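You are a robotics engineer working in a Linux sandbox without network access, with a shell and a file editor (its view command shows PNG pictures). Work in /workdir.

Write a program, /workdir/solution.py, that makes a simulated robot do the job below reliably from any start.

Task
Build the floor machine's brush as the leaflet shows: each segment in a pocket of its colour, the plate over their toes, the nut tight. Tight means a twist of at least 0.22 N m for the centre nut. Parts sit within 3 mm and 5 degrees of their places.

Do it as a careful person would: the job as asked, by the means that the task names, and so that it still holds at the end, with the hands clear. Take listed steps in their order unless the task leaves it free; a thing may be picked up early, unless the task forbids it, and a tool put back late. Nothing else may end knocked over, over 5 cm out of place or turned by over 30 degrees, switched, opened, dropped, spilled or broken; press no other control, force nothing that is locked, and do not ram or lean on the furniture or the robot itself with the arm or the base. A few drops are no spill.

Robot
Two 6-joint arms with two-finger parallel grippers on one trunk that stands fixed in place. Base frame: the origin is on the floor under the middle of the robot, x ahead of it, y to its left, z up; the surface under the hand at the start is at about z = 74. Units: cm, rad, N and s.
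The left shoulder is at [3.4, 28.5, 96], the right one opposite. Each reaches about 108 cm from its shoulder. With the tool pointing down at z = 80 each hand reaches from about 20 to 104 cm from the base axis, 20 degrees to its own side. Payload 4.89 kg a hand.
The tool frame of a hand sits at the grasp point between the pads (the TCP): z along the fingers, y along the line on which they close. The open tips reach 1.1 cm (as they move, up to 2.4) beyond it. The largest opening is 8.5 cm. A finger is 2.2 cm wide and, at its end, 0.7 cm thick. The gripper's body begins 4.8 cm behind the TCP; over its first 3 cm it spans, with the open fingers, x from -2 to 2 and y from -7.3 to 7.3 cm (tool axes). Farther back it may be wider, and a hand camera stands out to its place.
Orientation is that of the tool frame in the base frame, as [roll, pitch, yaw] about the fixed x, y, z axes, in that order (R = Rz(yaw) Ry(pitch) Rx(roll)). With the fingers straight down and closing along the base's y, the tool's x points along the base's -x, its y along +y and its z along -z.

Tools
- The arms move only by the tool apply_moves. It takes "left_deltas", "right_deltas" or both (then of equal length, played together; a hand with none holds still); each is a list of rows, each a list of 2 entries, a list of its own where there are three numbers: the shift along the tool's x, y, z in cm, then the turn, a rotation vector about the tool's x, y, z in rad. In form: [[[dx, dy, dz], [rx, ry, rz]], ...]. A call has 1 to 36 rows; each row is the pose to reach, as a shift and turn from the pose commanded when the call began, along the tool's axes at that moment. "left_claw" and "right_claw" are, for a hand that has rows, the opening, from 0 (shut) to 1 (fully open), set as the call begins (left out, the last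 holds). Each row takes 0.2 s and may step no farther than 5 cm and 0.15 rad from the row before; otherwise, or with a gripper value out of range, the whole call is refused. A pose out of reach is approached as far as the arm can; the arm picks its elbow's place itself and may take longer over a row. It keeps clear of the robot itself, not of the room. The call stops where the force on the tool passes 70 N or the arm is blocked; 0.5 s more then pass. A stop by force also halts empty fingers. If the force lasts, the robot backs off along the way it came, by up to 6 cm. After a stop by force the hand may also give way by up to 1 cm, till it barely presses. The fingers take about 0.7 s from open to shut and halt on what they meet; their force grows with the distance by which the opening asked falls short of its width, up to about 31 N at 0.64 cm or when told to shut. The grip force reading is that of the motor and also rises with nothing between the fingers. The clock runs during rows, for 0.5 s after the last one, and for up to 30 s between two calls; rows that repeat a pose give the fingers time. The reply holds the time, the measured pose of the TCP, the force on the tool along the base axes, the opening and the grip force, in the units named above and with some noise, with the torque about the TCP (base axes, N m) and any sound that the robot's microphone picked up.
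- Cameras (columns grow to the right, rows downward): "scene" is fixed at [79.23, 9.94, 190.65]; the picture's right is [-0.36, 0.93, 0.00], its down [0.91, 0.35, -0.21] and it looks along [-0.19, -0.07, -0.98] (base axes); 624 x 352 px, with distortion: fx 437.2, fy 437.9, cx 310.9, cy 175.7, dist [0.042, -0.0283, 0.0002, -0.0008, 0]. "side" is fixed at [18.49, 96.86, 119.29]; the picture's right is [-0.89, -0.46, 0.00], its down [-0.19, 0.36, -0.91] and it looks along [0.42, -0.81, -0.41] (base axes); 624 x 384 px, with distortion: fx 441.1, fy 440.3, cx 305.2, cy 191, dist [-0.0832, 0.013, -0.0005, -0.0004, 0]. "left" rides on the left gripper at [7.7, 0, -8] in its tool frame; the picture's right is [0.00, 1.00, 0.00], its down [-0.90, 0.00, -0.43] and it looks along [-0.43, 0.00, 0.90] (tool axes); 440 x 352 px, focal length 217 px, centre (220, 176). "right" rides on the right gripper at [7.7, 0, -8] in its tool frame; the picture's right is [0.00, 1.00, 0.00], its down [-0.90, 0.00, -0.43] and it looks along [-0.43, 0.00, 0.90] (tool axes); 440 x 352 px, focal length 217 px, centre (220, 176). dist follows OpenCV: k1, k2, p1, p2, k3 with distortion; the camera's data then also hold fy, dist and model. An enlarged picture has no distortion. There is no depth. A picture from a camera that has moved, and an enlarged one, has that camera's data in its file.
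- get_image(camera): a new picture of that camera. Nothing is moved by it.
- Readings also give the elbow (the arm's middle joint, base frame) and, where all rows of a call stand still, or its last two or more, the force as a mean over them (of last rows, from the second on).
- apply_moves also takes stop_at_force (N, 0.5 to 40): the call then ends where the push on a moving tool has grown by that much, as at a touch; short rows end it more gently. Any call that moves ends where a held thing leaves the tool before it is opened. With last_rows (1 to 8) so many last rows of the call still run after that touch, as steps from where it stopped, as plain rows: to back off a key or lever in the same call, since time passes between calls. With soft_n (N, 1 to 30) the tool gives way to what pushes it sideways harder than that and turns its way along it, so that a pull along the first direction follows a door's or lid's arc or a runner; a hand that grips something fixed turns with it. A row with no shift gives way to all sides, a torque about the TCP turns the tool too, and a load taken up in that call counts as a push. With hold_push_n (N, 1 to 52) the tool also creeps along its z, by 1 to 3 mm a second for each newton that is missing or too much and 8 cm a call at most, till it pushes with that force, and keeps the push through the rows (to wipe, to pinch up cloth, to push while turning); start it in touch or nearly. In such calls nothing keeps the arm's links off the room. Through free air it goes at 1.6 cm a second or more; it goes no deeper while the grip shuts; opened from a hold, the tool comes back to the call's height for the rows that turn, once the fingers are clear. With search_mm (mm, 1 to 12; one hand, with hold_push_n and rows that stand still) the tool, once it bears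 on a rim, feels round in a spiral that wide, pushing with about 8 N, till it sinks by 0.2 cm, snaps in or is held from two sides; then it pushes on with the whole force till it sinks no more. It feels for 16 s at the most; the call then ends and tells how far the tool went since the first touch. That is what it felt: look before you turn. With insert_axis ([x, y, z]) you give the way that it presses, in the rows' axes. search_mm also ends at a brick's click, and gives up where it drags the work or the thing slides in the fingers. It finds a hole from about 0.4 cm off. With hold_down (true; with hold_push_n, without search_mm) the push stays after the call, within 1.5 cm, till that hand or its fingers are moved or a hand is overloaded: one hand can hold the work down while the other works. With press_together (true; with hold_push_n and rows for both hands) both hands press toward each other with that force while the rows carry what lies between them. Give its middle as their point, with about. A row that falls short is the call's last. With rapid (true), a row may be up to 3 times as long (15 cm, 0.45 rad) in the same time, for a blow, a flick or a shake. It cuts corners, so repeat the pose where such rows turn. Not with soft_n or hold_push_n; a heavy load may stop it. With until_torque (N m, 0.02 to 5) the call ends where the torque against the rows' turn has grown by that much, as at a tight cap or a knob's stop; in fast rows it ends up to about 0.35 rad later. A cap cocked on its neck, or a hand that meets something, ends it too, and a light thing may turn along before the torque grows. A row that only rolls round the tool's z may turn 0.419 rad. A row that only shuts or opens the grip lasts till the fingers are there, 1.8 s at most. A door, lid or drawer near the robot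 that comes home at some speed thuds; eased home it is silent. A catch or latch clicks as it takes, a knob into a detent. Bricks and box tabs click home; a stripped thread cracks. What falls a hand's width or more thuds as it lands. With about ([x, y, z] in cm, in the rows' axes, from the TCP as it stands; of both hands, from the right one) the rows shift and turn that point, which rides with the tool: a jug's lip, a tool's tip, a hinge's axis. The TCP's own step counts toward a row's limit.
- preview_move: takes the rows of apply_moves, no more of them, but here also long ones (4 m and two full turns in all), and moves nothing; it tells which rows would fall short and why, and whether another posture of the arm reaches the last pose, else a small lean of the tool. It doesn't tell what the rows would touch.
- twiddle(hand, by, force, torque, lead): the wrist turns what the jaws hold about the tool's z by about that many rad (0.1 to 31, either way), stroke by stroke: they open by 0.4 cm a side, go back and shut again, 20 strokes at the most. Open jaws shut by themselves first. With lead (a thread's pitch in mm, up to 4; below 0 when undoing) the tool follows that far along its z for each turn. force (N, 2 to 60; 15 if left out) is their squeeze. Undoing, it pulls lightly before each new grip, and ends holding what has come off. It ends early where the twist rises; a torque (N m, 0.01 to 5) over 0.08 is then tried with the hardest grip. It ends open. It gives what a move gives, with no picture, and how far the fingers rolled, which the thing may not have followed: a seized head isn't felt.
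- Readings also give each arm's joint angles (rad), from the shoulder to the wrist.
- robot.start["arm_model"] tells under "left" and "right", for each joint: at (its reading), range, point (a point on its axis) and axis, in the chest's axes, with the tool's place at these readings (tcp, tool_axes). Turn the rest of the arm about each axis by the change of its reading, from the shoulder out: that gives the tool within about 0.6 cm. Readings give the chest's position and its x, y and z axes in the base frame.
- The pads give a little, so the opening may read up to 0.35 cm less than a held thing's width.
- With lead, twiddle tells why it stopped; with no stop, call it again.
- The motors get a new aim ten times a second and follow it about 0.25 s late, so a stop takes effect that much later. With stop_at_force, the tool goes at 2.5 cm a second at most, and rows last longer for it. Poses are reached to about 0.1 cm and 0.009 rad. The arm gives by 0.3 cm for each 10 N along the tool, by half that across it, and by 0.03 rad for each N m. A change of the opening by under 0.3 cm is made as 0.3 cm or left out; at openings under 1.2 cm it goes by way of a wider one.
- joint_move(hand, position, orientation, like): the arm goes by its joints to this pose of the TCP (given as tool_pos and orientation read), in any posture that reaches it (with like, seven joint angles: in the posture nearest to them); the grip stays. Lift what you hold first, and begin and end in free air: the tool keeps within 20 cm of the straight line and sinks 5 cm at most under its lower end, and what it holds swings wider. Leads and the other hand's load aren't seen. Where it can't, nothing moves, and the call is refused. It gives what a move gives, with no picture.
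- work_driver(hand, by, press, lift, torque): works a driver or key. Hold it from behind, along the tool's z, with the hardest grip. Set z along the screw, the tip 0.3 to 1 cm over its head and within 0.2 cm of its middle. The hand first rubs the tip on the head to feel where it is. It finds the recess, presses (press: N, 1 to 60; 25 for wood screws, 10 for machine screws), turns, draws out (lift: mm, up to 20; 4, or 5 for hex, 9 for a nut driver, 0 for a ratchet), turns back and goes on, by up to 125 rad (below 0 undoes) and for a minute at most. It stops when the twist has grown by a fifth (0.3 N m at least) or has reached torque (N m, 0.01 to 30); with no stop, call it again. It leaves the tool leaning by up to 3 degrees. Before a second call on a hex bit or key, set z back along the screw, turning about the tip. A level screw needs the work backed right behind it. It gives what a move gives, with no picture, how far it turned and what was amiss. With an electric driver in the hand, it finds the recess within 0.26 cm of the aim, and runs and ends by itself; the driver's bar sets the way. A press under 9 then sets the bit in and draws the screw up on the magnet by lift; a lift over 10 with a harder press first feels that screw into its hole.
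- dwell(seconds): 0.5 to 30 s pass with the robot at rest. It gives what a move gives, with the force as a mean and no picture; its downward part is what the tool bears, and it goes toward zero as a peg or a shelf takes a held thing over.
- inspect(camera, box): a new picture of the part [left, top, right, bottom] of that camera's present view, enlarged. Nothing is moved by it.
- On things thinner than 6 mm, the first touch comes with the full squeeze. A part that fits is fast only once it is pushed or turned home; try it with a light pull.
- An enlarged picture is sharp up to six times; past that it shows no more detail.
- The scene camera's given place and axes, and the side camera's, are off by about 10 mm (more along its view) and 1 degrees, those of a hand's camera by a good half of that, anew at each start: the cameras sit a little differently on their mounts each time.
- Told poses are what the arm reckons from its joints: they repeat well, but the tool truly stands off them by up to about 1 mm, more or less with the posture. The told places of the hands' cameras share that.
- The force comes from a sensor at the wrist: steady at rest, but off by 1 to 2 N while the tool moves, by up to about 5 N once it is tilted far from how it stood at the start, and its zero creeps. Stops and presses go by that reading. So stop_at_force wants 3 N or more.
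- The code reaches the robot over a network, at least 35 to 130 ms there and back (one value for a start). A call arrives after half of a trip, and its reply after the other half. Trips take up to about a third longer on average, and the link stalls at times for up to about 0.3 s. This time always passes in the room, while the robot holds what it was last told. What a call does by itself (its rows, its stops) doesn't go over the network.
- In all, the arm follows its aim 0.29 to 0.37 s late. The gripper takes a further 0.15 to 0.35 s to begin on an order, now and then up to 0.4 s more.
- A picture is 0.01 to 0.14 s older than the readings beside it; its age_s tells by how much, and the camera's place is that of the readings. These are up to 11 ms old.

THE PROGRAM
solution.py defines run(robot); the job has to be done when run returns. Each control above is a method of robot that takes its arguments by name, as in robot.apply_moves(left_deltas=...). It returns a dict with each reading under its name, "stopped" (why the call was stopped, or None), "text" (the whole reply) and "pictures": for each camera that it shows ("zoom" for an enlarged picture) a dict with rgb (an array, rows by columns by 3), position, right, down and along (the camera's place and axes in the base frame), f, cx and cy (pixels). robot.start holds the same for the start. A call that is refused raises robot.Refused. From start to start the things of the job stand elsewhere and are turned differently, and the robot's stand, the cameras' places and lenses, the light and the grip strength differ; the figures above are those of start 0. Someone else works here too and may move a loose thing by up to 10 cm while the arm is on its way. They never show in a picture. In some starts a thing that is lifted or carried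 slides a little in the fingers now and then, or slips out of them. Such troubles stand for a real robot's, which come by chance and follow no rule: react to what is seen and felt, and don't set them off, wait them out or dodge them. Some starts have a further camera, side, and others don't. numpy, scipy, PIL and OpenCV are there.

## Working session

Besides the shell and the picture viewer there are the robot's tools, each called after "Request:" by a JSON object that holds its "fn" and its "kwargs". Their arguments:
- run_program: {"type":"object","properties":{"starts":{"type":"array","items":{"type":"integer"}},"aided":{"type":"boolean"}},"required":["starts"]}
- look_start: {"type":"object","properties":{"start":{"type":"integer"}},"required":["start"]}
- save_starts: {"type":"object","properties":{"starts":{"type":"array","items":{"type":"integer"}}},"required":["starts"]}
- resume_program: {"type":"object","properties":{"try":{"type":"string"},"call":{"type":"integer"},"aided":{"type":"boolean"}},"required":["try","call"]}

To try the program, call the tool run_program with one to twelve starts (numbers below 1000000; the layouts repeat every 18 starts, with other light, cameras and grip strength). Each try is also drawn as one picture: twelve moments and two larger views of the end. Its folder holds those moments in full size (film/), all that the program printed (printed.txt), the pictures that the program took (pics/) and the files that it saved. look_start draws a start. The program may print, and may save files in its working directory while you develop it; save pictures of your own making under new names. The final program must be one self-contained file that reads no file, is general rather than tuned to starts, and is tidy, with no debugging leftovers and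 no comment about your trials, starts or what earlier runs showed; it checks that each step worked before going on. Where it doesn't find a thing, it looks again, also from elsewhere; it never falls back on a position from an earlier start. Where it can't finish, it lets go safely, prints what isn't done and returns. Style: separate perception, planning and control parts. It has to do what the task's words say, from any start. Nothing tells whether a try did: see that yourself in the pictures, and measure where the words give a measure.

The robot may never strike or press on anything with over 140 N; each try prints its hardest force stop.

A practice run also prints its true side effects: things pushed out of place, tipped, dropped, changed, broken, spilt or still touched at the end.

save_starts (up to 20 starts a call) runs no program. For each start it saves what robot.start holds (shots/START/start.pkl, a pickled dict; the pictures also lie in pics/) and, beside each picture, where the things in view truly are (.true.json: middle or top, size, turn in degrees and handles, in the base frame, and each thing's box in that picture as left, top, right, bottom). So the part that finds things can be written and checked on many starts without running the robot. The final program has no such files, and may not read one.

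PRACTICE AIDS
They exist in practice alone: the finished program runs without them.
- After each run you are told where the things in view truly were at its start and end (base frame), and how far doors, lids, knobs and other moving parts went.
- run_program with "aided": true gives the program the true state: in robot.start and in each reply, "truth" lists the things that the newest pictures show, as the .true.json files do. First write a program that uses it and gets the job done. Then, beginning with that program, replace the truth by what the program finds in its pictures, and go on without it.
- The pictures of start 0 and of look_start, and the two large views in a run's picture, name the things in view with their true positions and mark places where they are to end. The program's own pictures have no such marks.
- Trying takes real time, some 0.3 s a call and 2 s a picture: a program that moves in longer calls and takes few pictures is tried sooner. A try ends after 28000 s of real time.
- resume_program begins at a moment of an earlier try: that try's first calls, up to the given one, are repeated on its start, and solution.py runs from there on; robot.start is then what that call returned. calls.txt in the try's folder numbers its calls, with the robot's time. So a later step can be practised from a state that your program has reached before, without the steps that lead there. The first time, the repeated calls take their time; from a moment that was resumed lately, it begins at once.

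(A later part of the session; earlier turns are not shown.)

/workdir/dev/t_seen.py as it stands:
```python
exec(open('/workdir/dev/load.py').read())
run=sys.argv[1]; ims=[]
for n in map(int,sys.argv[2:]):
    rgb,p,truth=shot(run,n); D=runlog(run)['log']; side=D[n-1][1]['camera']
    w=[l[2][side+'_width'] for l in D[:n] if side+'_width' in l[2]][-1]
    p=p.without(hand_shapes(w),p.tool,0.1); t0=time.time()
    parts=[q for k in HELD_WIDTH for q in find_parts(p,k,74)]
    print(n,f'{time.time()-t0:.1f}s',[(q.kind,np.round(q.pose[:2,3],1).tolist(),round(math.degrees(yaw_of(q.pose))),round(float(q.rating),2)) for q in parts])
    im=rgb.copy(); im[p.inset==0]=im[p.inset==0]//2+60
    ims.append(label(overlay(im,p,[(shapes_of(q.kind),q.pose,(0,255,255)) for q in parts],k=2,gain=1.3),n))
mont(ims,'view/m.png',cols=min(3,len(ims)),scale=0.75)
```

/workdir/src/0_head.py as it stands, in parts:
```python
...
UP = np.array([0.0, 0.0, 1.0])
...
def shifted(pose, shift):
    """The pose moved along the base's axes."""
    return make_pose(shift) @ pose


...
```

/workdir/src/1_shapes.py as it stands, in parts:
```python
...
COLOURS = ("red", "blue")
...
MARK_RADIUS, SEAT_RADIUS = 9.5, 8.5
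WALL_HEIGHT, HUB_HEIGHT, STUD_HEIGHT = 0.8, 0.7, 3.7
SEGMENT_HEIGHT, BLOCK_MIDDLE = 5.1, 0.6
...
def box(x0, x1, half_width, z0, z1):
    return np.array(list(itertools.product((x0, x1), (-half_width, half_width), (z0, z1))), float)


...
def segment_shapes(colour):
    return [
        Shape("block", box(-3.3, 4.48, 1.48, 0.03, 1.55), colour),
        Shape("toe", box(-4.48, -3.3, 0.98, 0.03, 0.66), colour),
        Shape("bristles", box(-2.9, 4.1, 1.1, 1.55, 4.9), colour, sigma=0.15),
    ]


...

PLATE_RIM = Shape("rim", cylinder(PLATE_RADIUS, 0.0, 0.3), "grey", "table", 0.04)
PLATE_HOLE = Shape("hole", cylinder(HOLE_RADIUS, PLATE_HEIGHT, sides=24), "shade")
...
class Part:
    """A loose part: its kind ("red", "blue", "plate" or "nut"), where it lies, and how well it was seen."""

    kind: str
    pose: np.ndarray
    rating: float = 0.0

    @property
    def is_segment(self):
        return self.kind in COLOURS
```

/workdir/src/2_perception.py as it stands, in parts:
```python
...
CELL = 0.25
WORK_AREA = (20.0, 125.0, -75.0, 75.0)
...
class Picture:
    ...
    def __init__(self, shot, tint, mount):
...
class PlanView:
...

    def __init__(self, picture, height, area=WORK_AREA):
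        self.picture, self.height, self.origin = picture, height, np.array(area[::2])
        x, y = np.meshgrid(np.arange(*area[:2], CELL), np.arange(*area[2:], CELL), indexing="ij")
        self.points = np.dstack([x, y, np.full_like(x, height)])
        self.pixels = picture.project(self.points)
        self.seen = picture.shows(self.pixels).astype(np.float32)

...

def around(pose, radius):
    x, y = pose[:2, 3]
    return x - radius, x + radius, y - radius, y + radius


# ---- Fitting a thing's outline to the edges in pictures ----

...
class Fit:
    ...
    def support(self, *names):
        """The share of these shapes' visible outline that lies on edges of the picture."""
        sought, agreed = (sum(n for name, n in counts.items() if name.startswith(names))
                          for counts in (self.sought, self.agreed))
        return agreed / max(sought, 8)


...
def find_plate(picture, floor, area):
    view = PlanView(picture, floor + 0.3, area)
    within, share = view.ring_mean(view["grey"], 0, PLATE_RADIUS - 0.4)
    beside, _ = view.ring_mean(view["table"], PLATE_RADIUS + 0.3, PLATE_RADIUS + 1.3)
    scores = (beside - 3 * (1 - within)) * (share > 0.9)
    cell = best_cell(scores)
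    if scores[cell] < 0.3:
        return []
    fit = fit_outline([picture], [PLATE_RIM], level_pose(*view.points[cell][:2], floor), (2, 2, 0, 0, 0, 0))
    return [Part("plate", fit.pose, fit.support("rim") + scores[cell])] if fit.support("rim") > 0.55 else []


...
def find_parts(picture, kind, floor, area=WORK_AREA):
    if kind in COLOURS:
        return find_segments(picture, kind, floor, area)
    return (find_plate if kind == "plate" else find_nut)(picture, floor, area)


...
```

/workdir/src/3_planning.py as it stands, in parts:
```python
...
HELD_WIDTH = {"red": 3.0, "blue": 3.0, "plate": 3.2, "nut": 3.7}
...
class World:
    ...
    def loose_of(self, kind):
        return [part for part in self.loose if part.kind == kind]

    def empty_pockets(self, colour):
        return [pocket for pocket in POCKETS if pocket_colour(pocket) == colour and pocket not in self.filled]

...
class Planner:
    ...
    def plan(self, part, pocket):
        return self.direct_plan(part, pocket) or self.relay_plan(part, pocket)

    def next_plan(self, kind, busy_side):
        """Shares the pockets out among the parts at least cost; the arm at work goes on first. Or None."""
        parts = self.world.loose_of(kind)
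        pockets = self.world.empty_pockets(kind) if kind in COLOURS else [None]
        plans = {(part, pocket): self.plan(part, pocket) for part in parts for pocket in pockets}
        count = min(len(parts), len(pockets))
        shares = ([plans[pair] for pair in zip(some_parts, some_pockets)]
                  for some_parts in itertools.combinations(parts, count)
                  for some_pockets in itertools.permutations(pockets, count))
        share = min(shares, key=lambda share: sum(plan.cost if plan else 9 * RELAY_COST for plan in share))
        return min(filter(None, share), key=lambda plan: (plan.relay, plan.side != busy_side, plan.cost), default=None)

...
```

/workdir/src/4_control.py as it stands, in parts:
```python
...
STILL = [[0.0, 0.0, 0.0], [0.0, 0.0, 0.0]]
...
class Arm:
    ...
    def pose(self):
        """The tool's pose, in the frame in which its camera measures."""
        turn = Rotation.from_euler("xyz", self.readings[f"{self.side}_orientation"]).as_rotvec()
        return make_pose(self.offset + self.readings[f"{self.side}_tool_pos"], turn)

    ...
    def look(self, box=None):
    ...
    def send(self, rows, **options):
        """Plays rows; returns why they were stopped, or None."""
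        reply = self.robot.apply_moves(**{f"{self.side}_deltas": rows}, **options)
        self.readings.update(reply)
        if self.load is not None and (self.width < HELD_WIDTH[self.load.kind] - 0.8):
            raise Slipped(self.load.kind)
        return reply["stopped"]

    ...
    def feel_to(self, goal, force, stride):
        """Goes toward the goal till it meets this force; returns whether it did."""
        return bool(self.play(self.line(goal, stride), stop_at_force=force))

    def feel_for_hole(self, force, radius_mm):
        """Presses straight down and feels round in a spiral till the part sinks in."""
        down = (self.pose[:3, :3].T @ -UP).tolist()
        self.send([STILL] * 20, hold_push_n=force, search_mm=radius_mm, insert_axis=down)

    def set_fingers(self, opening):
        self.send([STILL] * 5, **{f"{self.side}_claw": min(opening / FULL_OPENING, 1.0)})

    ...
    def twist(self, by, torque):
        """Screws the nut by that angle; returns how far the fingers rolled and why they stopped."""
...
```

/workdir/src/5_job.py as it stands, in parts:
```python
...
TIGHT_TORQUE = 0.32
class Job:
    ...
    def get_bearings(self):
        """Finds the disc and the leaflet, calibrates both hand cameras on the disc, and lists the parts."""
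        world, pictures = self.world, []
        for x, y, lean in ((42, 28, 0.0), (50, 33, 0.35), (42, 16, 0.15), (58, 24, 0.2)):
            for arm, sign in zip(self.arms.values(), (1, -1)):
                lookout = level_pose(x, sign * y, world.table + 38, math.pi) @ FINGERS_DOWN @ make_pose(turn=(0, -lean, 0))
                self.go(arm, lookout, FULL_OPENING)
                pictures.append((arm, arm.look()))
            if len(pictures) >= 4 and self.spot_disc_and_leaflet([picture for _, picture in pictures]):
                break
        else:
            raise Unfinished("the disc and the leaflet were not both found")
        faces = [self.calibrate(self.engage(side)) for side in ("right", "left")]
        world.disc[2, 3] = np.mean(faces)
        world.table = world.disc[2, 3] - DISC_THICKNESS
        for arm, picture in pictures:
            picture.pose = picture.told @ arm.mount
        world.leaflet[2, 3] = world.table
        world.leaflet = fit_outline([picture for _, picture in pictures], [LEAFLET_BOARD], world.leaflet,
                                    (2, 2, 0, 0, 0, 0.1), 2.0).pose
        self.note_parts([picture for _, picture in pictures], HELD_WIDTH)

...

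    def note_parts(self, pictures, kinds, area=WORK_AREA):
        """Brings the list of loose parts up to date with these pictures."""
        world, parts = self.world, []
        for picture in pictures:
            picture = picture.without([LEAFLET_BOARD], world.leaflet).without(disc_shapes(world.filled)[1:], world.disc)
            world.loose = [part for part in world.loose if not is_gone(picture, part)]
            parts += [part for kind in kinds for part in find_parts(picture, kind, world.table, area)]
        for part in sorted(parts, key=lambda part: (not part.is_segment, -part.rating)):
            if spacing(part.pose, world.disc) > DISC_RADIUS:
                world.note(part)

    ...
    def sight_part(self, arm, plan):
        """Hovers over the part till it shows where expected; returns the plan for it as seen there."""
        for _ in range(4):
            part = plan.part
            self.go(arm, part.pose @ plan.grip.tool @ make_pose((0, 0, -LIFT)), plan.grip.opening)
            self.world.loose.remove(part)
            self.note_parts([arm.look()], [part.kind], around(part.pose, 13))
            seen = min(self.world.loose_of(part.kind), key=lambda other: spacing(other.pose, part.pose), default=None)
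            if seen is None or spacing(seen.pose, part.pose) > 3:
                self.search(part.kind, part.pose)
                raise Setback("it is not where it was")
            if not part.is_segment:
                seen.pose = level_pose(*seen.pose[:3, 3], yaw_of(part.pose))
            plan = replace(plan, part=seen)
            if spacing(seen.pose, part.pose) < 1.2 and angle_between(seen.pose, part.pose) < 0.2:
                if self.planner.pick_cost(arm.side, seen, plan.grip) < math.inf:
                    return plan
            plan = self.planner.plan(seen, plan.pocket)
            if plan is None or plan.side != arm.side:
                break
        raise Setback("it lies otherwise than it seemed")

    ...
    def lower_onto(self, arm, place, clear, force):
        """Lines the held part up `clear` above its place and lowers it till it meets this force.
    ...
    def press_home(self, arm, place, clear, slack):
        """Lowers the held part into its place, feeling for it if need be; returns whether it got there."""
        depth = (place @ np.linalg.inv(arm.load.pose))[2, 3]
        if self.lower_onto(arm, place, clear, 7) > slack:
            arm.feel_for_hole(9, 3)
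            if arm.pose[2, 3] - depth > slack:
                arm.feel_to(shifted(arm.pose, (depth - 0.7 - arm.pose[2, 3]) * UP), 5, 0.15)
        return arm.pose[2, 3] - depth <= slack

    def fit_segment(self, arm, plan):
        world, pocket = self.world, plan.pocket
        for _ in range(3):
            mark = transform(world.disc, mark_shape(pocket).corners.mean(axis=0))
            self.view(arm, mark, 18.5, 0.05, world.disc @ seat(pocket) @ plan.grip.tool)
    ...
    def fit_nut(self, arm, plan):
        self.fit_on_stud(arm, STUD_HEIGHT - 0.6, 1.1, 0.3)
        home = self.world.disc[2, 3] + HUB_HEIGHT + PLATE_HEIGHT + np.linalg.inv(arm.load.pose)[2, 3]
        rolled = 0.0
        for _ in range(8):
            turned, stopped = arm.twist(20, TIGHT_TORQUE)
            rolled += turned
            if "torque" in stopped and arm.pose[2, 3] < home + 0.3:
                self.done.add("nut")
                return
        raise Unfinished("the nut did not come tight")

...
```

View /workdir/view/m.png

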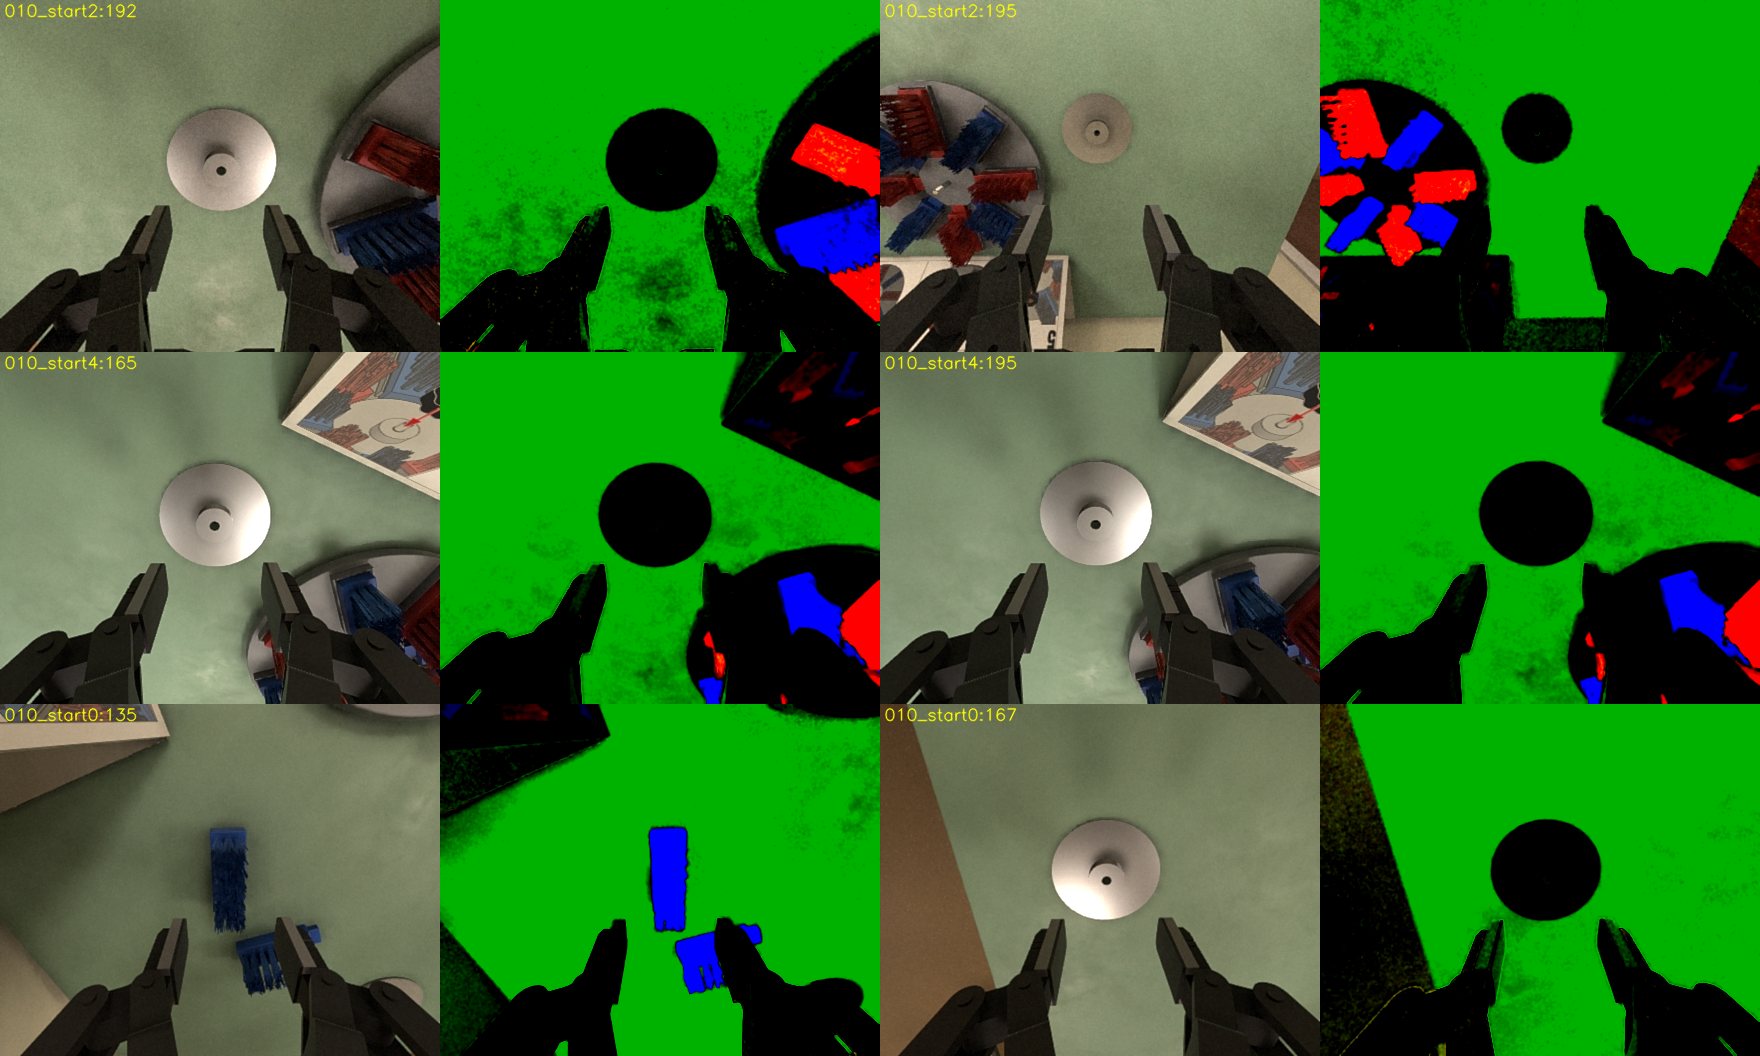

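```bash
cd /workdir && python - <<'EOF'
import re
p='src/1_shapes.py'; s=open(p).read()
s=s.replace('"grey", "table", 0.04)','"grey", "table", 0.1)')
s=s.replace("WALL_HEIGHT, HUB_HEIGHT, STUD_HEIGHT = 0.8, 0.7, 3.7","WALL_HEIGHT, TOE_HEIGHT, STUD_HEIGHT = 0.8, 0.8, 3.7")
s=s.replace("    rating: float = 0.0\n","    rating: float = math.inf\n")
s=s.replace("box(-4.48, -3.3, 0.98, 0.03, 0.66)","box(-4.48, -3.3, 0.98, 0.03, 0.75)")
open(p,'w').write(s)
p='src/2_perception.py'; s=open(p).read()
s=s.replace("def __init__(self, picture, height, area=WORK_AREA):","def __init__(self, picture, height):")
s=s.replace("np.array(area[::2])","np.array(WORK_AREA[::2])").replace("np.arange(*area[:2], CELL), np.arange(*area[2:], CELL)","np.arange(*WORK_AREA[:2], CELL), np.arange(*WORK_AREA[2:], CELL)")
s=s.replace(", area=WORK_AREA)",")").replace(", area)",")")
s=s.replace(s[s.index('def around('):s.index('# ---- Fitting a thing')],'')
s=s.replace('if fit.support("rim") > 0.55 else []','if fit.support("rim") > 0.5 else []')
open(p,'w').write(s)
p='src/3_planning.py'; s=open(p).read()
s=s.replace('''        parts = self.world.loose_of(kind)
        pockets = self.world.empty_pockets(kind) if kind in COLOURS else [None]
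        plans = {(part, pocket): self.plan(part, pocket) for part in parts for pocket in pockets}
        count = min(len(parts), len(pockets))
        shares = ([plans[pair] for pair in zip(some_parts, some_pockets)]
                  for some_parts in itertools.combinations(parts, count)
                  for some_pockets in itertools.permutations(pockets, count))
''','''        pockets = self.world.empty_pockets(kind) if kind in COLOURS else [None]
        parts = sorted(self.world.loose_of(kind), key=lambda part: -part.rating)[:len(pockets)]
        plans = {(part, pocket): self.plan(part, pocket) for part in parts for pocket in pockets}
        shares = ([plans[pair] for pair in zip(parts, order)] for order in itertools.permutations(pockets))
''')
open(p,'w').write(s)
p='src/4_control.py'; s=open(p).read()
old=s[s.index('    def feel_for_hole'):s.index('    def set_fingers')]
s=s.replace(old,'''    def press_down(self, force):
        self.send([STILL] * 6, hold_push_n=force)

    def feel_for_hole(self, force, radius_mm):
        """Presses straight down and feels round in a spiral till the part sinks in."""
        down = (self.pose[:3, :3].T @ -UP).tolist()
        self.send([STILL] * 20, hold_push_n=force, search_mm=radius_mm, insert_axis=down)

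''')
open(p,'w').write(s)
p='src/5_job.py'; s=open(p).read()
s=s.replace("HUB_HEIGHT","TOE_HEIGHT")
s=s.replace("def note_parts(self, pictures, kinds, area=WORK_AREA):","def note_parts(self, pictures):").replace("for kind in kinds for part in find_parts(picture, kind, world.table, area)","for kind in HELD_WIDTH for part in find_parts(picture, kind, world.table)")
s=s.replace("], HELD_WIDTH)","])").replace("self.note_parts([arm.look()], [part.kind], around(part.pose, 13))","self.note_parts([arm.look()])")
s=s.replace('''        if self.lower_onto(arm, place, clear, 7) > slack:
            arm.feel_for_hole(9, 3)
            if arm.pose[2, 3] - depth > slack:
                arm.feel_to(shifted(arm.pose, (depth - 0.7 - arm.pose[2, 3]) * UP), 5, 0.15)
        return arm.pose[2, 3] - depth <= slack
''','''        self.lower_onto(arm, place, clear, 7)

        def push_on():
            arm.feel_to(shifted(arm.pose, (depth - 0.9 - arm.pose[2, 3]) * UP), 14, 0.15)

        for effort in (push_on, lambda: arm.feel_for_hole(9, 3), push_on):
            if arm.pose[2, 3] - depth > slack:
                effort()
        return arm.pose[2, 3] - depth <= slack
''')
s=s.replace('''        rolled = 0.0
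        for _ in range(8):
            turned, stopped = arm.twist(20, TIGHT_TORQUE)
            rolled += turned
            if "torque" in stopped and arm.pose[2, 3] < home + 0.3:
''','''        for _ in range(8):
            rolled, stopped = arm.twist(20, TIGHT_TORQUE)
            if "torque" in stopped and rolled < 0.5 and arm.pose[2, 3] < home + 0.5:
''')
open(p,'w').write(s)
p='src/4_control.py'; s=open(p).read()
s=s.replace(s[s.index('    def press_down'):s.index('    def feel_for_hole')],'')
open(p,'w').write(s)
EOF
python dev/t_seen.py 010_start2 192; python dev/t_seen.py 010_start0 135 167;  python dev/t_seen.py 010_start4 2 4 6 8 165; dev/make.sh
```

```text
192 0.4s [('red', [77.4, 7.7], 91, 1.38), ('blue', [70.1, 4.5], 135, 1.57), ('plate', [70.3, 22.8], 0, 1.93)]
135 0.4s [('blue', [73.7, 29.6], -104, 1.67)]
167 0.2s [('plate', [58.9, 53.2], 0, 1.81)]
2 1.0s [('red', [83.1, 45.6], -76, 1.61), ('red', [63.7, -16.9], 164, 1.56), ('red', [67.3, 45.6], -35, 1.52), ('blue', [66.9, 29.8], 125, 1.63), ('blue', [94.5, 44.9], -155, 1.53), ('plate', [84.9, 28.6], 0, 1.96)]
4 0.6s [('red', [86.5, -13.9], 149, 1.6), ('red', [63.6, -16.4], 169, 1.57), ('blue', [63.3, -38.3], -85, 1.62), ('blue', [81.1, -30.3], 96, 1.6), ('plate', [84.9, 28.8], 0, 1.94), ('nut', [100.5, -20.9], 0, 0.91)]
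6 0.8s [('red', [83.2, 45.4], -78, 1.62), ('red', [67.4, 45.4], -34, 1.61), ('red', [86.5, -14.7], 140, 1.54), ('blue', [66.9, 29.8], 125, 1.62), ('blue', [94.9, 45.0], -155, 1.58), ('plate', [84.9, 28.6], 0, 1.96), ('nut', [72.1, 44.4], 0, 0.58)]
8 0.6s [('red', [63.6, -16.3], 169, 1.57), ('red', [86.6, -13.9], 148, 1.56), ('blue', [81.1, -30.2], 97, 1.65), ('blue', [63.3, -38.1], -84, 1.64)]
165 0.4s [('blue', [80.9, 9.9], 46, 1.42), ('plate', [84.6, 28.8], 0, 1.94)]
1426 solution.py
```

Request:
{"fn": "run_program", "kwargs": {"starts": [3,5,6,7,8,9,10,11], "aided": true}}

```text
start 3: the program ran to its end; ended at 284 s after 139 calls; force stops 0; side effects: none; picture: runs/011_start3/film.png
truly, at the start (base frame, cm): brush disc middle [65.5, -9.0, 76.5], turned -90.0 degrees; brush segment middle [57.5, 11.5, 76.5], turned -22.0 degrees; brush segment middle [51.4, 24.4, 76.5], turned 48.0 degrees; brush segment middle [84.6, -41.2, 76.5], turned 26.0 degrees; brush segment middle [62.8, 27.7, 76.5], turned -117.0 degrees; brush segment middle [63.8, -28.4, 76.5], turned 170.0 degrees; brush segment middle [70.8, -44.7, 76.5], turned 90.0 degrees; brush segment middle [79.3, 36.7, 76.5], turned -178.0 degrees; brush segment middle [76.0, -61.4, 76.5], turned 40.0 degrees; clamp plate middle [82.2, 25.6, 74.8], turned -150.0 degrees; centre nut middle [56.3, -42.4, 74.8], turned 50.0 degrees; brush leaflet middle [93.2, -11.0, 87.3], turned -90.0 degrees
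truly, at the end (base frame, cm): brush disc middle [65.5, -9.0, 76.5], turned -90.0 degrees; brush segment middle [74.0, -8.9, 78.3], turned 0.0 degrees; brush segment middle [51.4, 24.4, 76.5], turned 48.0 degrees; brush segment middle [65.5, -17.5, 77.9], turned -90.0 degrees; brush segment middle [62.8, 27.7, 76.5], turned -117.0 degrees; brush segment middle [65.5, -0.4, 77.9], turned 90.0 degrees; brush segment middle [72.4, -30.7, 75.4], turned 50.0 degrees; brush segment middle [57.0, -8.9, 77.9], turned -180.0 degrees; brush segment middle [76.0, -61.4, 76.5], turned 40.0 degrees; clamp plate middle [82.2, 25.6, 74.8], turned -150.0 degrees; centre nut middle [56.3, -42.4, 74.8], turned 50.0 degrees
truly, parts that move: light switch rocker turns from -7 (shut) to 7 (open) degrees: 7 at the start, 7 to 7 on the way, 7 at the end
blue: blue
blue: it is not where it was
blue: it is not where it was
blue: it is not where it was
blue: it is not where it was
blue: it is not where it was
blue: it is not where it was
blue: it is not where it was
blue: it is not where it was
Stopped: a blue part would not go to its place
Not done: 4 of the segments are not in their pockets; the plate is not on; the nut is not tight
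calls 139 robot 284s real 144s

start 5: the program ran to its end; ended at 230 s after 128 calls; force stops 0; side effects: none; picture: runs/011_start5/film.png
truly, at the start (base frame, cm): brush disc middle [77.8, 5.5, 76.5], turned 81.0 degrees; brush segment middle [75.1, 45.6, 76.5], turned 1.0 degrees; brush segment middle [86.3, 49.8, 76.5], turned -82.0 degrees; brush segment middle [86.7, -30.4, 76.5], turned -31.0 degrees; brush segment middle [67.1, 24.7, 76.5], turned -2.0 degrees; brush segment middle [78.8, -17.5, 76.5], turned 142.0 degrees; brush segment middle [64.5, -26.8, 76.5], turned 104.0 degrees; brush segment middle [76.5, 57.7, 76.5], turned 173.0 degrees; brush segment middle [69.4, -36.6, 76.5], turned 152.0 degrees; clamp plate middle [92.7, 33.6, 74.8], turned 51.0 degrees; centre nut middle [87.9, -20.5, 74.8], turned -52.0 degrees
truly, at the end (base frame, cm): brush disc middle [77.8, 5.5, 76.5], turned 81.0 degrees; brush segment middle [86.2, 4.2, 77.9], turned -9.0 degrees; brush segment middle [86.3, 49.8, 76.5], turned -82.0 degrees; brush segment middle [76.5, -2.9, 77.9], turned -99.0 degrees; brush segment middle [67.1, 24.7, 76.5], turned -2.0 degrees; brush segment middle [69.8, 9.2, 77.3], turned 172.0 degrees; brush segment middle [64.5, -26.8, 76.5], turned 104.0 degrees; brush segment middle [79.2, 13.9, 77.9], turned 81.0 degrees; brush segment middle [69.4, -36.6, 76.5], turned 152.0 degrees; clamp plate middle [92.7, 33.6, 74.8], turned 51.0 degrees; centre nut middle [87.9, -20.5, 74.8], turned -52.0 degrees
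truly, parts that move: light switch rocker turns from -7 (shut) to 7 (open) degrees: 7 at the start, 7 to 7 on the way, 7 at the end
red: red
Stopped: no red part was found within reach
Not done: 5 of the segments are not in their pockets; the plate is not on; the nut is not tight
calls 128 robot 230s real 129s

start 6: the program ran to its end; ended at 659 s after 206 calls; force stops 0; side effects: none; picture: runs/011_start6/film.png
truly, at the start (base frame, cm): brush disc middle [56.5, -11.7, 76.5], turned -80.0 degrees; brush segment middle [40.4, 19.9, 76.5], turned -87.0 degrees; brush segment middle [58.3, 24.6, 76.5], turned -15.0 degrees; brush segment middle [74.1, -57.6, 76.5], turned 162.0 degrees; brush segment middle [57.1, 14.1, 76.5], turned -156.0 degrees; brush segment middle [47.3, -35.4, 76.5], turned -113.0 degrees; brush segment middle [55.7, -43.2, 76.5], turned 81.0 degrees; brush segment middle [73.7, 35.2, 76.5], turned -45.0 degrees; brush segment middle [75.1, -38.9, 76.5], turned 74.0 degrees; clamp plate middle [72.3, 12.9, 74.8], turned 90.0 degrees; centre nut middle [68.3, -43.7, 74.8], turned 68.0 degrees; brush leaflet middle [88.4, -9.0, 87.3], turned -90.0 degrees
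truly, at the end (base frame, cm): brush disc middle [56.4, -11.7, 76.5], turned -80.0 degrees; brush segment middle [57.9, -20.1, 78.0], turned -80.0 degrees; brush segment middle [51.6, -18.7, 78.0], turned -125.0 degrees; brush segment middle [54.9, -3.3, 78.0], turned 101.0 degrees; brush segment middle [61.2, -4.7, 78.0], turned 55.0 degrees; brush segment middle [48.0, -13.3, 78.0], turned -169.0 degrees; brush segment middle [63.4, -16.6, 78.0], turned -35.0 degrees; brush segment middle [64.8, -10.2, 78.0], turned 10.0 degrees; brush segment middle [49.4, -6.9, 78.0], turned 145.0 degrees; clamp plate middle [56.4, -11.7, 77.0], turned 90.0 degrees; centre nut middle [56.4, -11.7, 78.6], turned 37.0 degrees
Stopped: the nut did not come tight
Not done: the nut is not tight
calls 206 robot 659s real 358s

start 7: the program ran to its end; ended at 587 s after 199 calls; force stops 0; side effects: none; picture: runs/011_start7/film.png
truly, at the start (base frame, cm): brush disc middle [75.5, -9.0, 76.5], turned -90.0 degrees; brush segment middle [64.0, 12.5, 76.5], turned 131.0 degrees; brush segment middle [77.5, 20.7, 76.5], turned 123.0 degrees; brush segment middle [78.1, -38.4, 76.5], turned -21.0 degrees; brush segment middle [74.8, 11.3, 76.5], turned -157.0 degrees; brush segment middle [75.0, -29.3, 76.5], turned -142.0 degrees; brush segment middle [88.9, -53.1, 76.5], turned -93.0 degrees; brush segment middle [77.8, 35.0, 76.5], turned -44.0 degrees; brush segment middle [69.3, -47.9, 76.5], turned 65.0 degrees; clamp plate middle [92.9, 21.7, 74.8], turned -132.0 degrees; centre nut middle [87.6, -35.4, 74.8], turned 161.0 degrees
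truly, at the end (base frame, cm): brush disc middle [75.5, -9.1, 76.5], turned -90.0 degrees; brush segment middle [75.5, -0.6, 78.0], turned 90.0 degrees; brush segment middle [69.5, -3.1, 78.0], turned 135.0 degrees; brush segment middle [84.0, -9.1, 78.0], turned 0.0 degrees; brush segment middle [81.5, -3.1, 78.0], turned 45.0 degrees; brush segment middle [75.4, -17.6, 78.0], turned -90.0 degrees; brush segment middle [81.5, -15.1, 78.0], turned -45.0 degrees; brush segment middle [67.0, -9.1, 78.0], turned -180.0 degrees; brush segment middle [69.4, -15.1, 78.0], turned -135.0 degrees; clamp plate middle [75.4, -9.0, 77.0], turned -130.0 degrees; centre nut middle [75.5, -9.1, 78.6], turned 114.0 degrees
The brush is built.
calls 199 robot 587s real 330s

start 8: the program ran to its end; ended at 609 s after 209 calls; force stops 0; side effects: none; picture: runs/011_start8/film.png
truly, at the start (base frame, cm): brush disc middle [59.3, 8.3, 76.5], turned -83.0 degrees; brush segment middle [48.2, 28.8, 76.5], turned -16.0 degrees; brush segment middle [50.2, 42.5, 76.5], turned -155.0 degrees; brush segment middle [45.0, -18.8, 76.5], turned -8.0 degrees; brush segment middle [48.2, 51.8, 76.5], turned -33.0 degrees; brush segment middle [70.5, -13.3, 76.5], turned 139.0 degrees; brush segment middle [68.4, -42.4, 76.5], turned 57.0 degrees; brush segment middle [61.0, 56.8, 76.5], turned 22.0 degrees; brush segment middle [62.5, -29.6, 76.5], turned 98.0 degrees; clamp plate middle [74.5, 39.9, 74.8], turned 90.0 degrees; centre nut middle [84.2, -22.7, 74.8], turned -91.0 degrees; brush leaflet middle [87.3, 11.5, 87.3], turned -88.0 degrees
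truly, at the end (base frame, cm): brush disc middle [59.3, 8.2, 76.5], turned -83.0 degrees; brush segment middle [67.8, 9.2, 78.0], turned 7.0 degrees; brush segment middle [64.6, 14.9, 78.0], turned 51.0 degrees; brush segment middle [60.3, -0.2, 78.0], turned -84.0 degrees; brush segment middle [66.0, 2.9, 78.0], turned -38.0 degrees; brush segment middle [58.4, 16.7, 78.0], turned 97.0 degrees; brush segment middle [54.0, 1.5, 78.0], turned -129.0 degrees; brush segment middle [50.9, 7.2, 78.0], turned -173.0 degrees; brush segment middle [52.7, 13.5, 78.0], turned 142.0 degrees; clamp plate middle [59.4, 8.2, 77.0], turned 90.0 degrees; centre nut middle [59.3, 8.2, 78.6], turned -133.0 degrees
red: the fingers missed it
red: it is not where it was
The brush is built.
calls 209 robot 608s real 316s

start 9: the program ran to its end; ended at 592 s after 210 calls; force stops 0; side effects: none; picture: runs/011_start9/film.png
truly, at the start (base frame, cm): brush disc middle [50.9, -7.0, 76.5], turned 0.0 degrees; brush segment middle [71.6, 7.2, 76.5], turned 1.0 degrees; brush segment middle [75.6, 33.7, 76.5], turned -90.0 degrees; brush segment middle [64.5, -37.0, 76.5], turned -66.0 degrees; brush segment middle [55.6, 17.9, 76.5], turned 149.0 degrees; brush segment middle [71.1, -17.1, 76.5], turned 169.0 degrees; brush segment middle [57.2, -46.1, 76.5], turned -7.0 degrees; brush segment middle [67.5, 41.3, 76.5], turned 15.0 degrees; brush segment middle [84.1, -32.1, 76.5], turned 21.0 degrees; clamp plate middle [71.9, 20.1, 74.8], turned -2.0 degrees; centre nut middle [50.3, -31.3, 74.8], turned 35.0 degrees; brush leaflet middle [88.4, -4.0, 87.3], turned -90.0 degrees
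truly, at the end (base frame, cm): brush disc middle [50.9, -7.0, 76.5], turned 0.0 degrees; brush segment middle [59.4, -7.1, 78.0], turned 0.0 degrees; brush segment middle [57.0, -1.0, 78.0], turned 45.0 degrees; brush segment middle [50.9, -15.6, 78.0], turned -90.0 degrees; brush segment middle [44.9, -13.1, 78.0], turned -135.0 degrees; brush segment middle [42.4, -7.0, 78.0], turned -180.0 degrees; brush segment middle [56.9, -13.1, 78.0], turned -45.0 degrees; brush segment middle [50.9, 1.4, 78.0], turned 90.0 degrees; brush segment middle [44.9, -1.1, 78.0], turned 135.0 degrees; clamp plate middle [50.9, -7.0, 77.0], turned -2.0 degrees; centre nut middle [50.9, -7.0, 78.6], turned -44.0 degrees
truly, parts that move: light switch rocker turns from -7 (shut) to 7 (open) degrees: 7 at the start, 7 to 7 on the way, 7 at the end
red: red
The brush is built.
calls 210 robot 592s real 316s

start 10: the program ran to its end; ended at 174 s after 89 calls; force stops 0; side effects: none; picture: runs/011_start10/film.png
truly, at the start (base frame, cm): brush disc middle [70.9, 7.0, 76.5], turned 82.0 degrees; brush segment middle [75.6, 43.3, 76.5], turned 100.0 degrees; brush segment middle [53.0, 38.5, 76.5], turned -68.0 degrees; brush segment middle [89.8, -38.1, 76.5], turned -89.0 degrees; brush segment middle [77.5, 32.3, 76.5], turned 80.0 degrees; brush segment middle [66.2, -36.1, 76.5], turned -158.0 degrees; brush segment middle [76.3, -20.7, 76.5], turned -61.0 degrees; brush segment middle [69.3, 44.7, 76.5], turned 91.0 degrees; brush segment middle [99.0, -24.9, 76.5], turned -109.0 degrees; clamp plate middle [96.8, 40.2, 74.8], turned 116.0 degrees; centre nut middle [88.5, -13.5, 74.8], turned 61.0 degrees
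truly, at the end (base frame, cm): brush disc middle [70.9, 7.0, 76.5], turned 82.0 degrees; brush segment middle [74.1, 43.0, 75.4], turned 95.0 degrees; brush segment middle [53.0, 38.5, 76.5], turned -68.0 degrees; brush segment middle [72.1, 15.4, 77.9], turned 82.0 degrees; brush segment middle [77.5, 32.3, 76.5], turned 80.0 degrees; brush segment middle [62.5, 8.2, 77.9], turned 172.0 degrees; brush segment middle [76.3, -20.7, 76.5], turned -61.0 degrees; brush segment middle [69.1, 44.7, 76.5], turned 94.0 degrees; brush segment middle [99.0, -24.9, 76.5], turned -109.0 degrees; clamp plate middle [96.8, 40.2, 74.8], turned 116.0 degrees; centre nut middle [88.5, -13.5, 74.8], turned 61.0 degrees
red: red
red: it is not where it was
red: it lies otherwise than it seemed
Stopped: no red part was found within reach
Not done: 6 of the segments are not in their pockets; the plate is not on; the nut is not tight
calls 89 robot 174s real 91s

start 11: the program ran to its end; ended at 635 s after 216 calls; force stops 0; side effects: none; picture: runs/011_start11/film.png
truly, at the start (base frame, cm): brush disc middle [64.7, -22.5, 76.5], turned -92.0 degrees; brush segment middle [66.8, 0.1, 76.5], turned 135.0 degrees; brush segment middle [62.8, 20.9, 76.5], turned 64.0 degrees; brush segment middle [63.8, -60.3, 76.5], turned 40.0 degrees; brush segment middle [71.3, 40.7, 76.5], turned 19.0 degrees; brush segment middle [78.0, -44.8, 76.5], turned -43.0 degrees; brush segment middle [66.3, -51.9, 76.5], turned -8.0 degrees; brush segment middle [70.1, 26.7, 76.5], turned -94.0 degrees; brush segment middle [66.2, -42.9, 76.5], turned -25.0 degrees; clamp plate middle [80.7, 19.7, 74.8], turned 147.0 degrees; centre nut middle [51.1, -48.4, 74.8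], turned 172.0 degrees; brush leaflet middle [91.3, -11.0, 87.3], turned -91.0 degrees
truly, at the end (base frame, cm): brush disc middle [64.7, -22.5, 76.5], turned -93.0 degrees; brush segment middle [56.2, -22.1, 78.0], turned 177.0 degrees; brush segment middle [71.0, -16.9, 78.0], turned 42.0 degrees; brush segment middle [65.2, -14.1, 77.9], turned 87.0 degrees; brush segment middle [58.4, -28.2, 78.0], turned -138.0 degrees; brush segment middle [73.1, -23.0, 77.9], turned -3.0 degrees; brush segment middle [70.4, -28.9, 77.9], turned -48.0 degrees; brush segment middle [64.3, -31.0, 78.0], turned -93.0 degrees; brush segment middle [59.1, -16.2, 77.9], turned 132.0 degrees; clamp plate middle [64.7, -22.5, 77.0], turned 131.0 degrees; centre nut middle [64.7, -22.5, 78.6], turned 66.0 degrees
The brush is built.
calls 216 robot 635s real 343s
```

```bash
cd /workdir && wc -l src/*.py && cat src/0_head.py src/1_shapes.py
```

```text
   69 src/0_head.py
  113 src/1_shapes.py
  393 src/2_perception.py
  318 src/3_planning.py
  100 src/4_control.py
  372 src/5_job.py
 1365 total
"""Builds the floor machine's brush in the leaflet's order: red segments, blue segments, plate, nut.

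Lengths are in cm, angles in rad, forces in N; poses are 4 x 4 matrices in the base frame.
The file has five parts: the things' shapes, perception, planning, control and the job itself.
"""

import copy
import itertools
import math
from dataclasses import dataclass, field, replace

import cv2
import numpy as np
from scipy.optimize import least_squares
from scipy.spatial.transform import Rotation

UP = np.array([0.0, 0.0, 1.0])


def make_pose(position=(0, 0, 0), turn=(0, 0, 0)):
    """The pose with this position and this rotation vector."""
    pose = np.eye(4)
    pose[:3, :3] = Rotation.from_rotvec(turn).as_matrix()
    pose[:3, 3] = position
    return pose


def level_pose(x, y, z, yaw=0.0):
    return make_pose((x, y, z), (0, 0, yaw))


def shifted(pose, shift):
    """The pose moved along the base's axes."""
    return make_pose(shift) @ pose


def transform(pose, points):
    return np.asarray(points, float) @ pose[:3, :3].T + pose[:3, 3]


def relative(frame, pose):
    return np.linalg.solve(frame, pose)


def turn_of(pose):
    return Rotation.from_matrix(pose[:3, :3]).as_rotvec()


def yaw_of(pose):
    return math.atan2(pose[1, 0], pose[0, 0])


def wrap(angle, period=2 * math.pi):
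    return (angle + period / 2) % period - period / 2


def spacing(a, b):
    """The level distance between two poses."""
    return float(np.linalg.norm(a[:2, 3] - b[:2, 3]))


def angle_between(a, b):
    return float(np.linalg.norm(turn_of(relative(a, b))))


def unit(vector):
    return vector / np.linalg.norm(vector)


# ======================================================================================
# The things' shapes
# ======================================================================================
# Disc: origin in the middle of its upper face, x through a red pocket.
# Segment: origin under its middle, x from toe to heel. Plate and nut: origin under the hole.
# Leaflet: origin in the middle of its lower edge, x toward its stand.

NOMINAL_TABLE = 74.0
COLOURS = ("red", "blue")
POCKETS = range(8)
DISC_RADIUS, DISC_THICKNESS = 14.0, 1.4
MARK_RADIUS, SEAT_RADIUS = 9.5, 8.5
WALL_HEIGHT, TOE_HEIGHT, STUD_HEIGHT = 0.8, 0.8, 3.7
SEGMENT_HEIGHT, BLOCK_MIDDLE = 5.1, 0.6
PLATE_RADIUS, PLATE_HEIGHT, BOSS_RADIUS, HOLE_RADIUS = 5.0, 1.6, 1.6, 0.43
NUT_RADIUS, NUT_HEIGHT, BRASS_RADIUS = 1.8, 1.6, 0.6
THREAD_PITCH_MM = 1.25
FULL_OPENING = 8.53
LEAFLET_HALF_WIDTH, LEAFLET_HEIGHT, LEAFLET_SLANT, LEAFLET_DEPTH = 21.0, 26.5, 13.4, 19.3


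@dataclass
class Shape:
    """A convex piece of a thing: its corners, what shows on either side of its outline, and
    how exactly that outline follows them."""

    name: str
    corners: np.ndarray
    inside: str = None
    outside: str = None
    sigma: float = 0.02


def box(x0, x1, half_width, z0, z1):
    return np.array(list(itertools.product((x0, x1), (-half_width, half_width), (z0, z1))), float)


def cylinder(radius, *heights, sides=72):
    angles = np.arange(sides) * 2 * math.pi / sides
    return np.array([(radius * math.cos(a), radius * math.sin(a), z) for z in heights for a in angles])


def segment_shapes(colour):
    return [
        Shape("block", box(-3.3, 4.48, 1.48, 0.03, 1.55), colour),
        Shape("toe", box(-4.48, -3.3, 0.98, 0.03, 0.75), colour),
        Shape("bristles", box(-2.9, 4.1, 1.1, 1.55, 4.9), colour, sigma=0.15),
    ]


def pocket_colour(pocket):
    return COLOURS[pocket % 2]


def seat(pocket):
    """A seated segment's pose on the disc."""
    return level_pose(0, 0, 0, pocket * math.pi / 4) @ make_pose((SEAT_RADIUS, 0, 0))


def mark_shape(pocket):
    corners = box(MARK_RADIUS - 2.5, MARK_RADIUS + 2.5, 0.6, 0, 0)[::2]
    turned = transform(level_pose(0, 0, 0, pocket * math.pi / 4), corners)
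    return Shape(f"mark {pocket}", turned, pocket_colour(pocket), "grey")


def disc_shapes(filled=()):
    """The disc with segments in the pockets named."""
    shapes = [Shape("rim", cylinder(DISC_RADIUS, -DISC_THICKNESS, -0.1), "grey", "table", 0.06)]
    for pocket in POCKETS:
        if pocket not in filled:
            shapes.append(mark_shape(pocket))
            continue
        for shape in segment_shapes(pocket_colour(pocket)):
            shapes.append(replace(shape, name=f"{shape.name} {pocket}", sigma=max(shape.sigma, 0.1),
                                  corners=transform(seat(pocket), shape.corners)))
    return shapes


PLATE_RIM = Shape("rim", cylinder(PLATE_RADIUS, 0.0, 0.3), "grey", "table", 0.1)
PLATE_HOLE = Shape("hole", cylinder(HOLE_RADIUS, PLATE_HEIGHT, sides=24), "shade")
NUT_BODY = Shape("body", cylinder(NUT_RADIUS, 0.0, NUT_HEIGHT, sides=32), "grey", "table", 0.12)
NUT_RING = Shape("ring", cylinder(BRASS_RADIUS, NUT_HEIGHT, sides=24), "brass")
LEAFLET_BOARD = Shape("board", np.array([(u * LEAFLET_SLANT, v * LEAFLET_HALF_WIDTH, u * LEAFLET_HEIGHT)
                                         for u in (0, 1) for v in (-1, 1)]), "grey", "table", 0.2)


def hand_shapes(opening):
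    """What the hand's camera sees of the gripper, in the tool's frame."""
    back = 1.36 * (opening / FULL_OPENING) ** 2.6
    pad = box(-1.15, 1.15, 0.45, -1.4 - back, 2.45 - back) + (0, opening / 2 + 0.4, 0)
    linkage = np.vstack([box(-1.35, 1.35, 1.0, -1.5 - back, -1.5 - back) + (0, opening / 2 + 0.6, 0),
                         box(-1.9, 1.9, 2.4, -5.5, -5.5) + (0, opening / 4 + 3, 0)])
    return [Shape("body", box(-2, 2, 4, -7, -5.5))] + [
        Shape("finger", corners * (1, side, 1)) for corners in (pad, linkage) for side in (-1, 1)]


def shapes_of(kind):
    return {"plate": [PLATE_RIM], "nut": [NUT_BODY, NUT_RING]}.get(kind) or segment_shapes(kind)


@dataclass(eq=False)
class Part:
    """A loose part: its kind ("red", "blue", "plate" or "nut"), where it lies, and how well it was seen."""

    kind: str
    pose: np.ndarray
    rating: float = math.inf

    @property
    def is_segment(self):
        return self.kind in COLOURS
```

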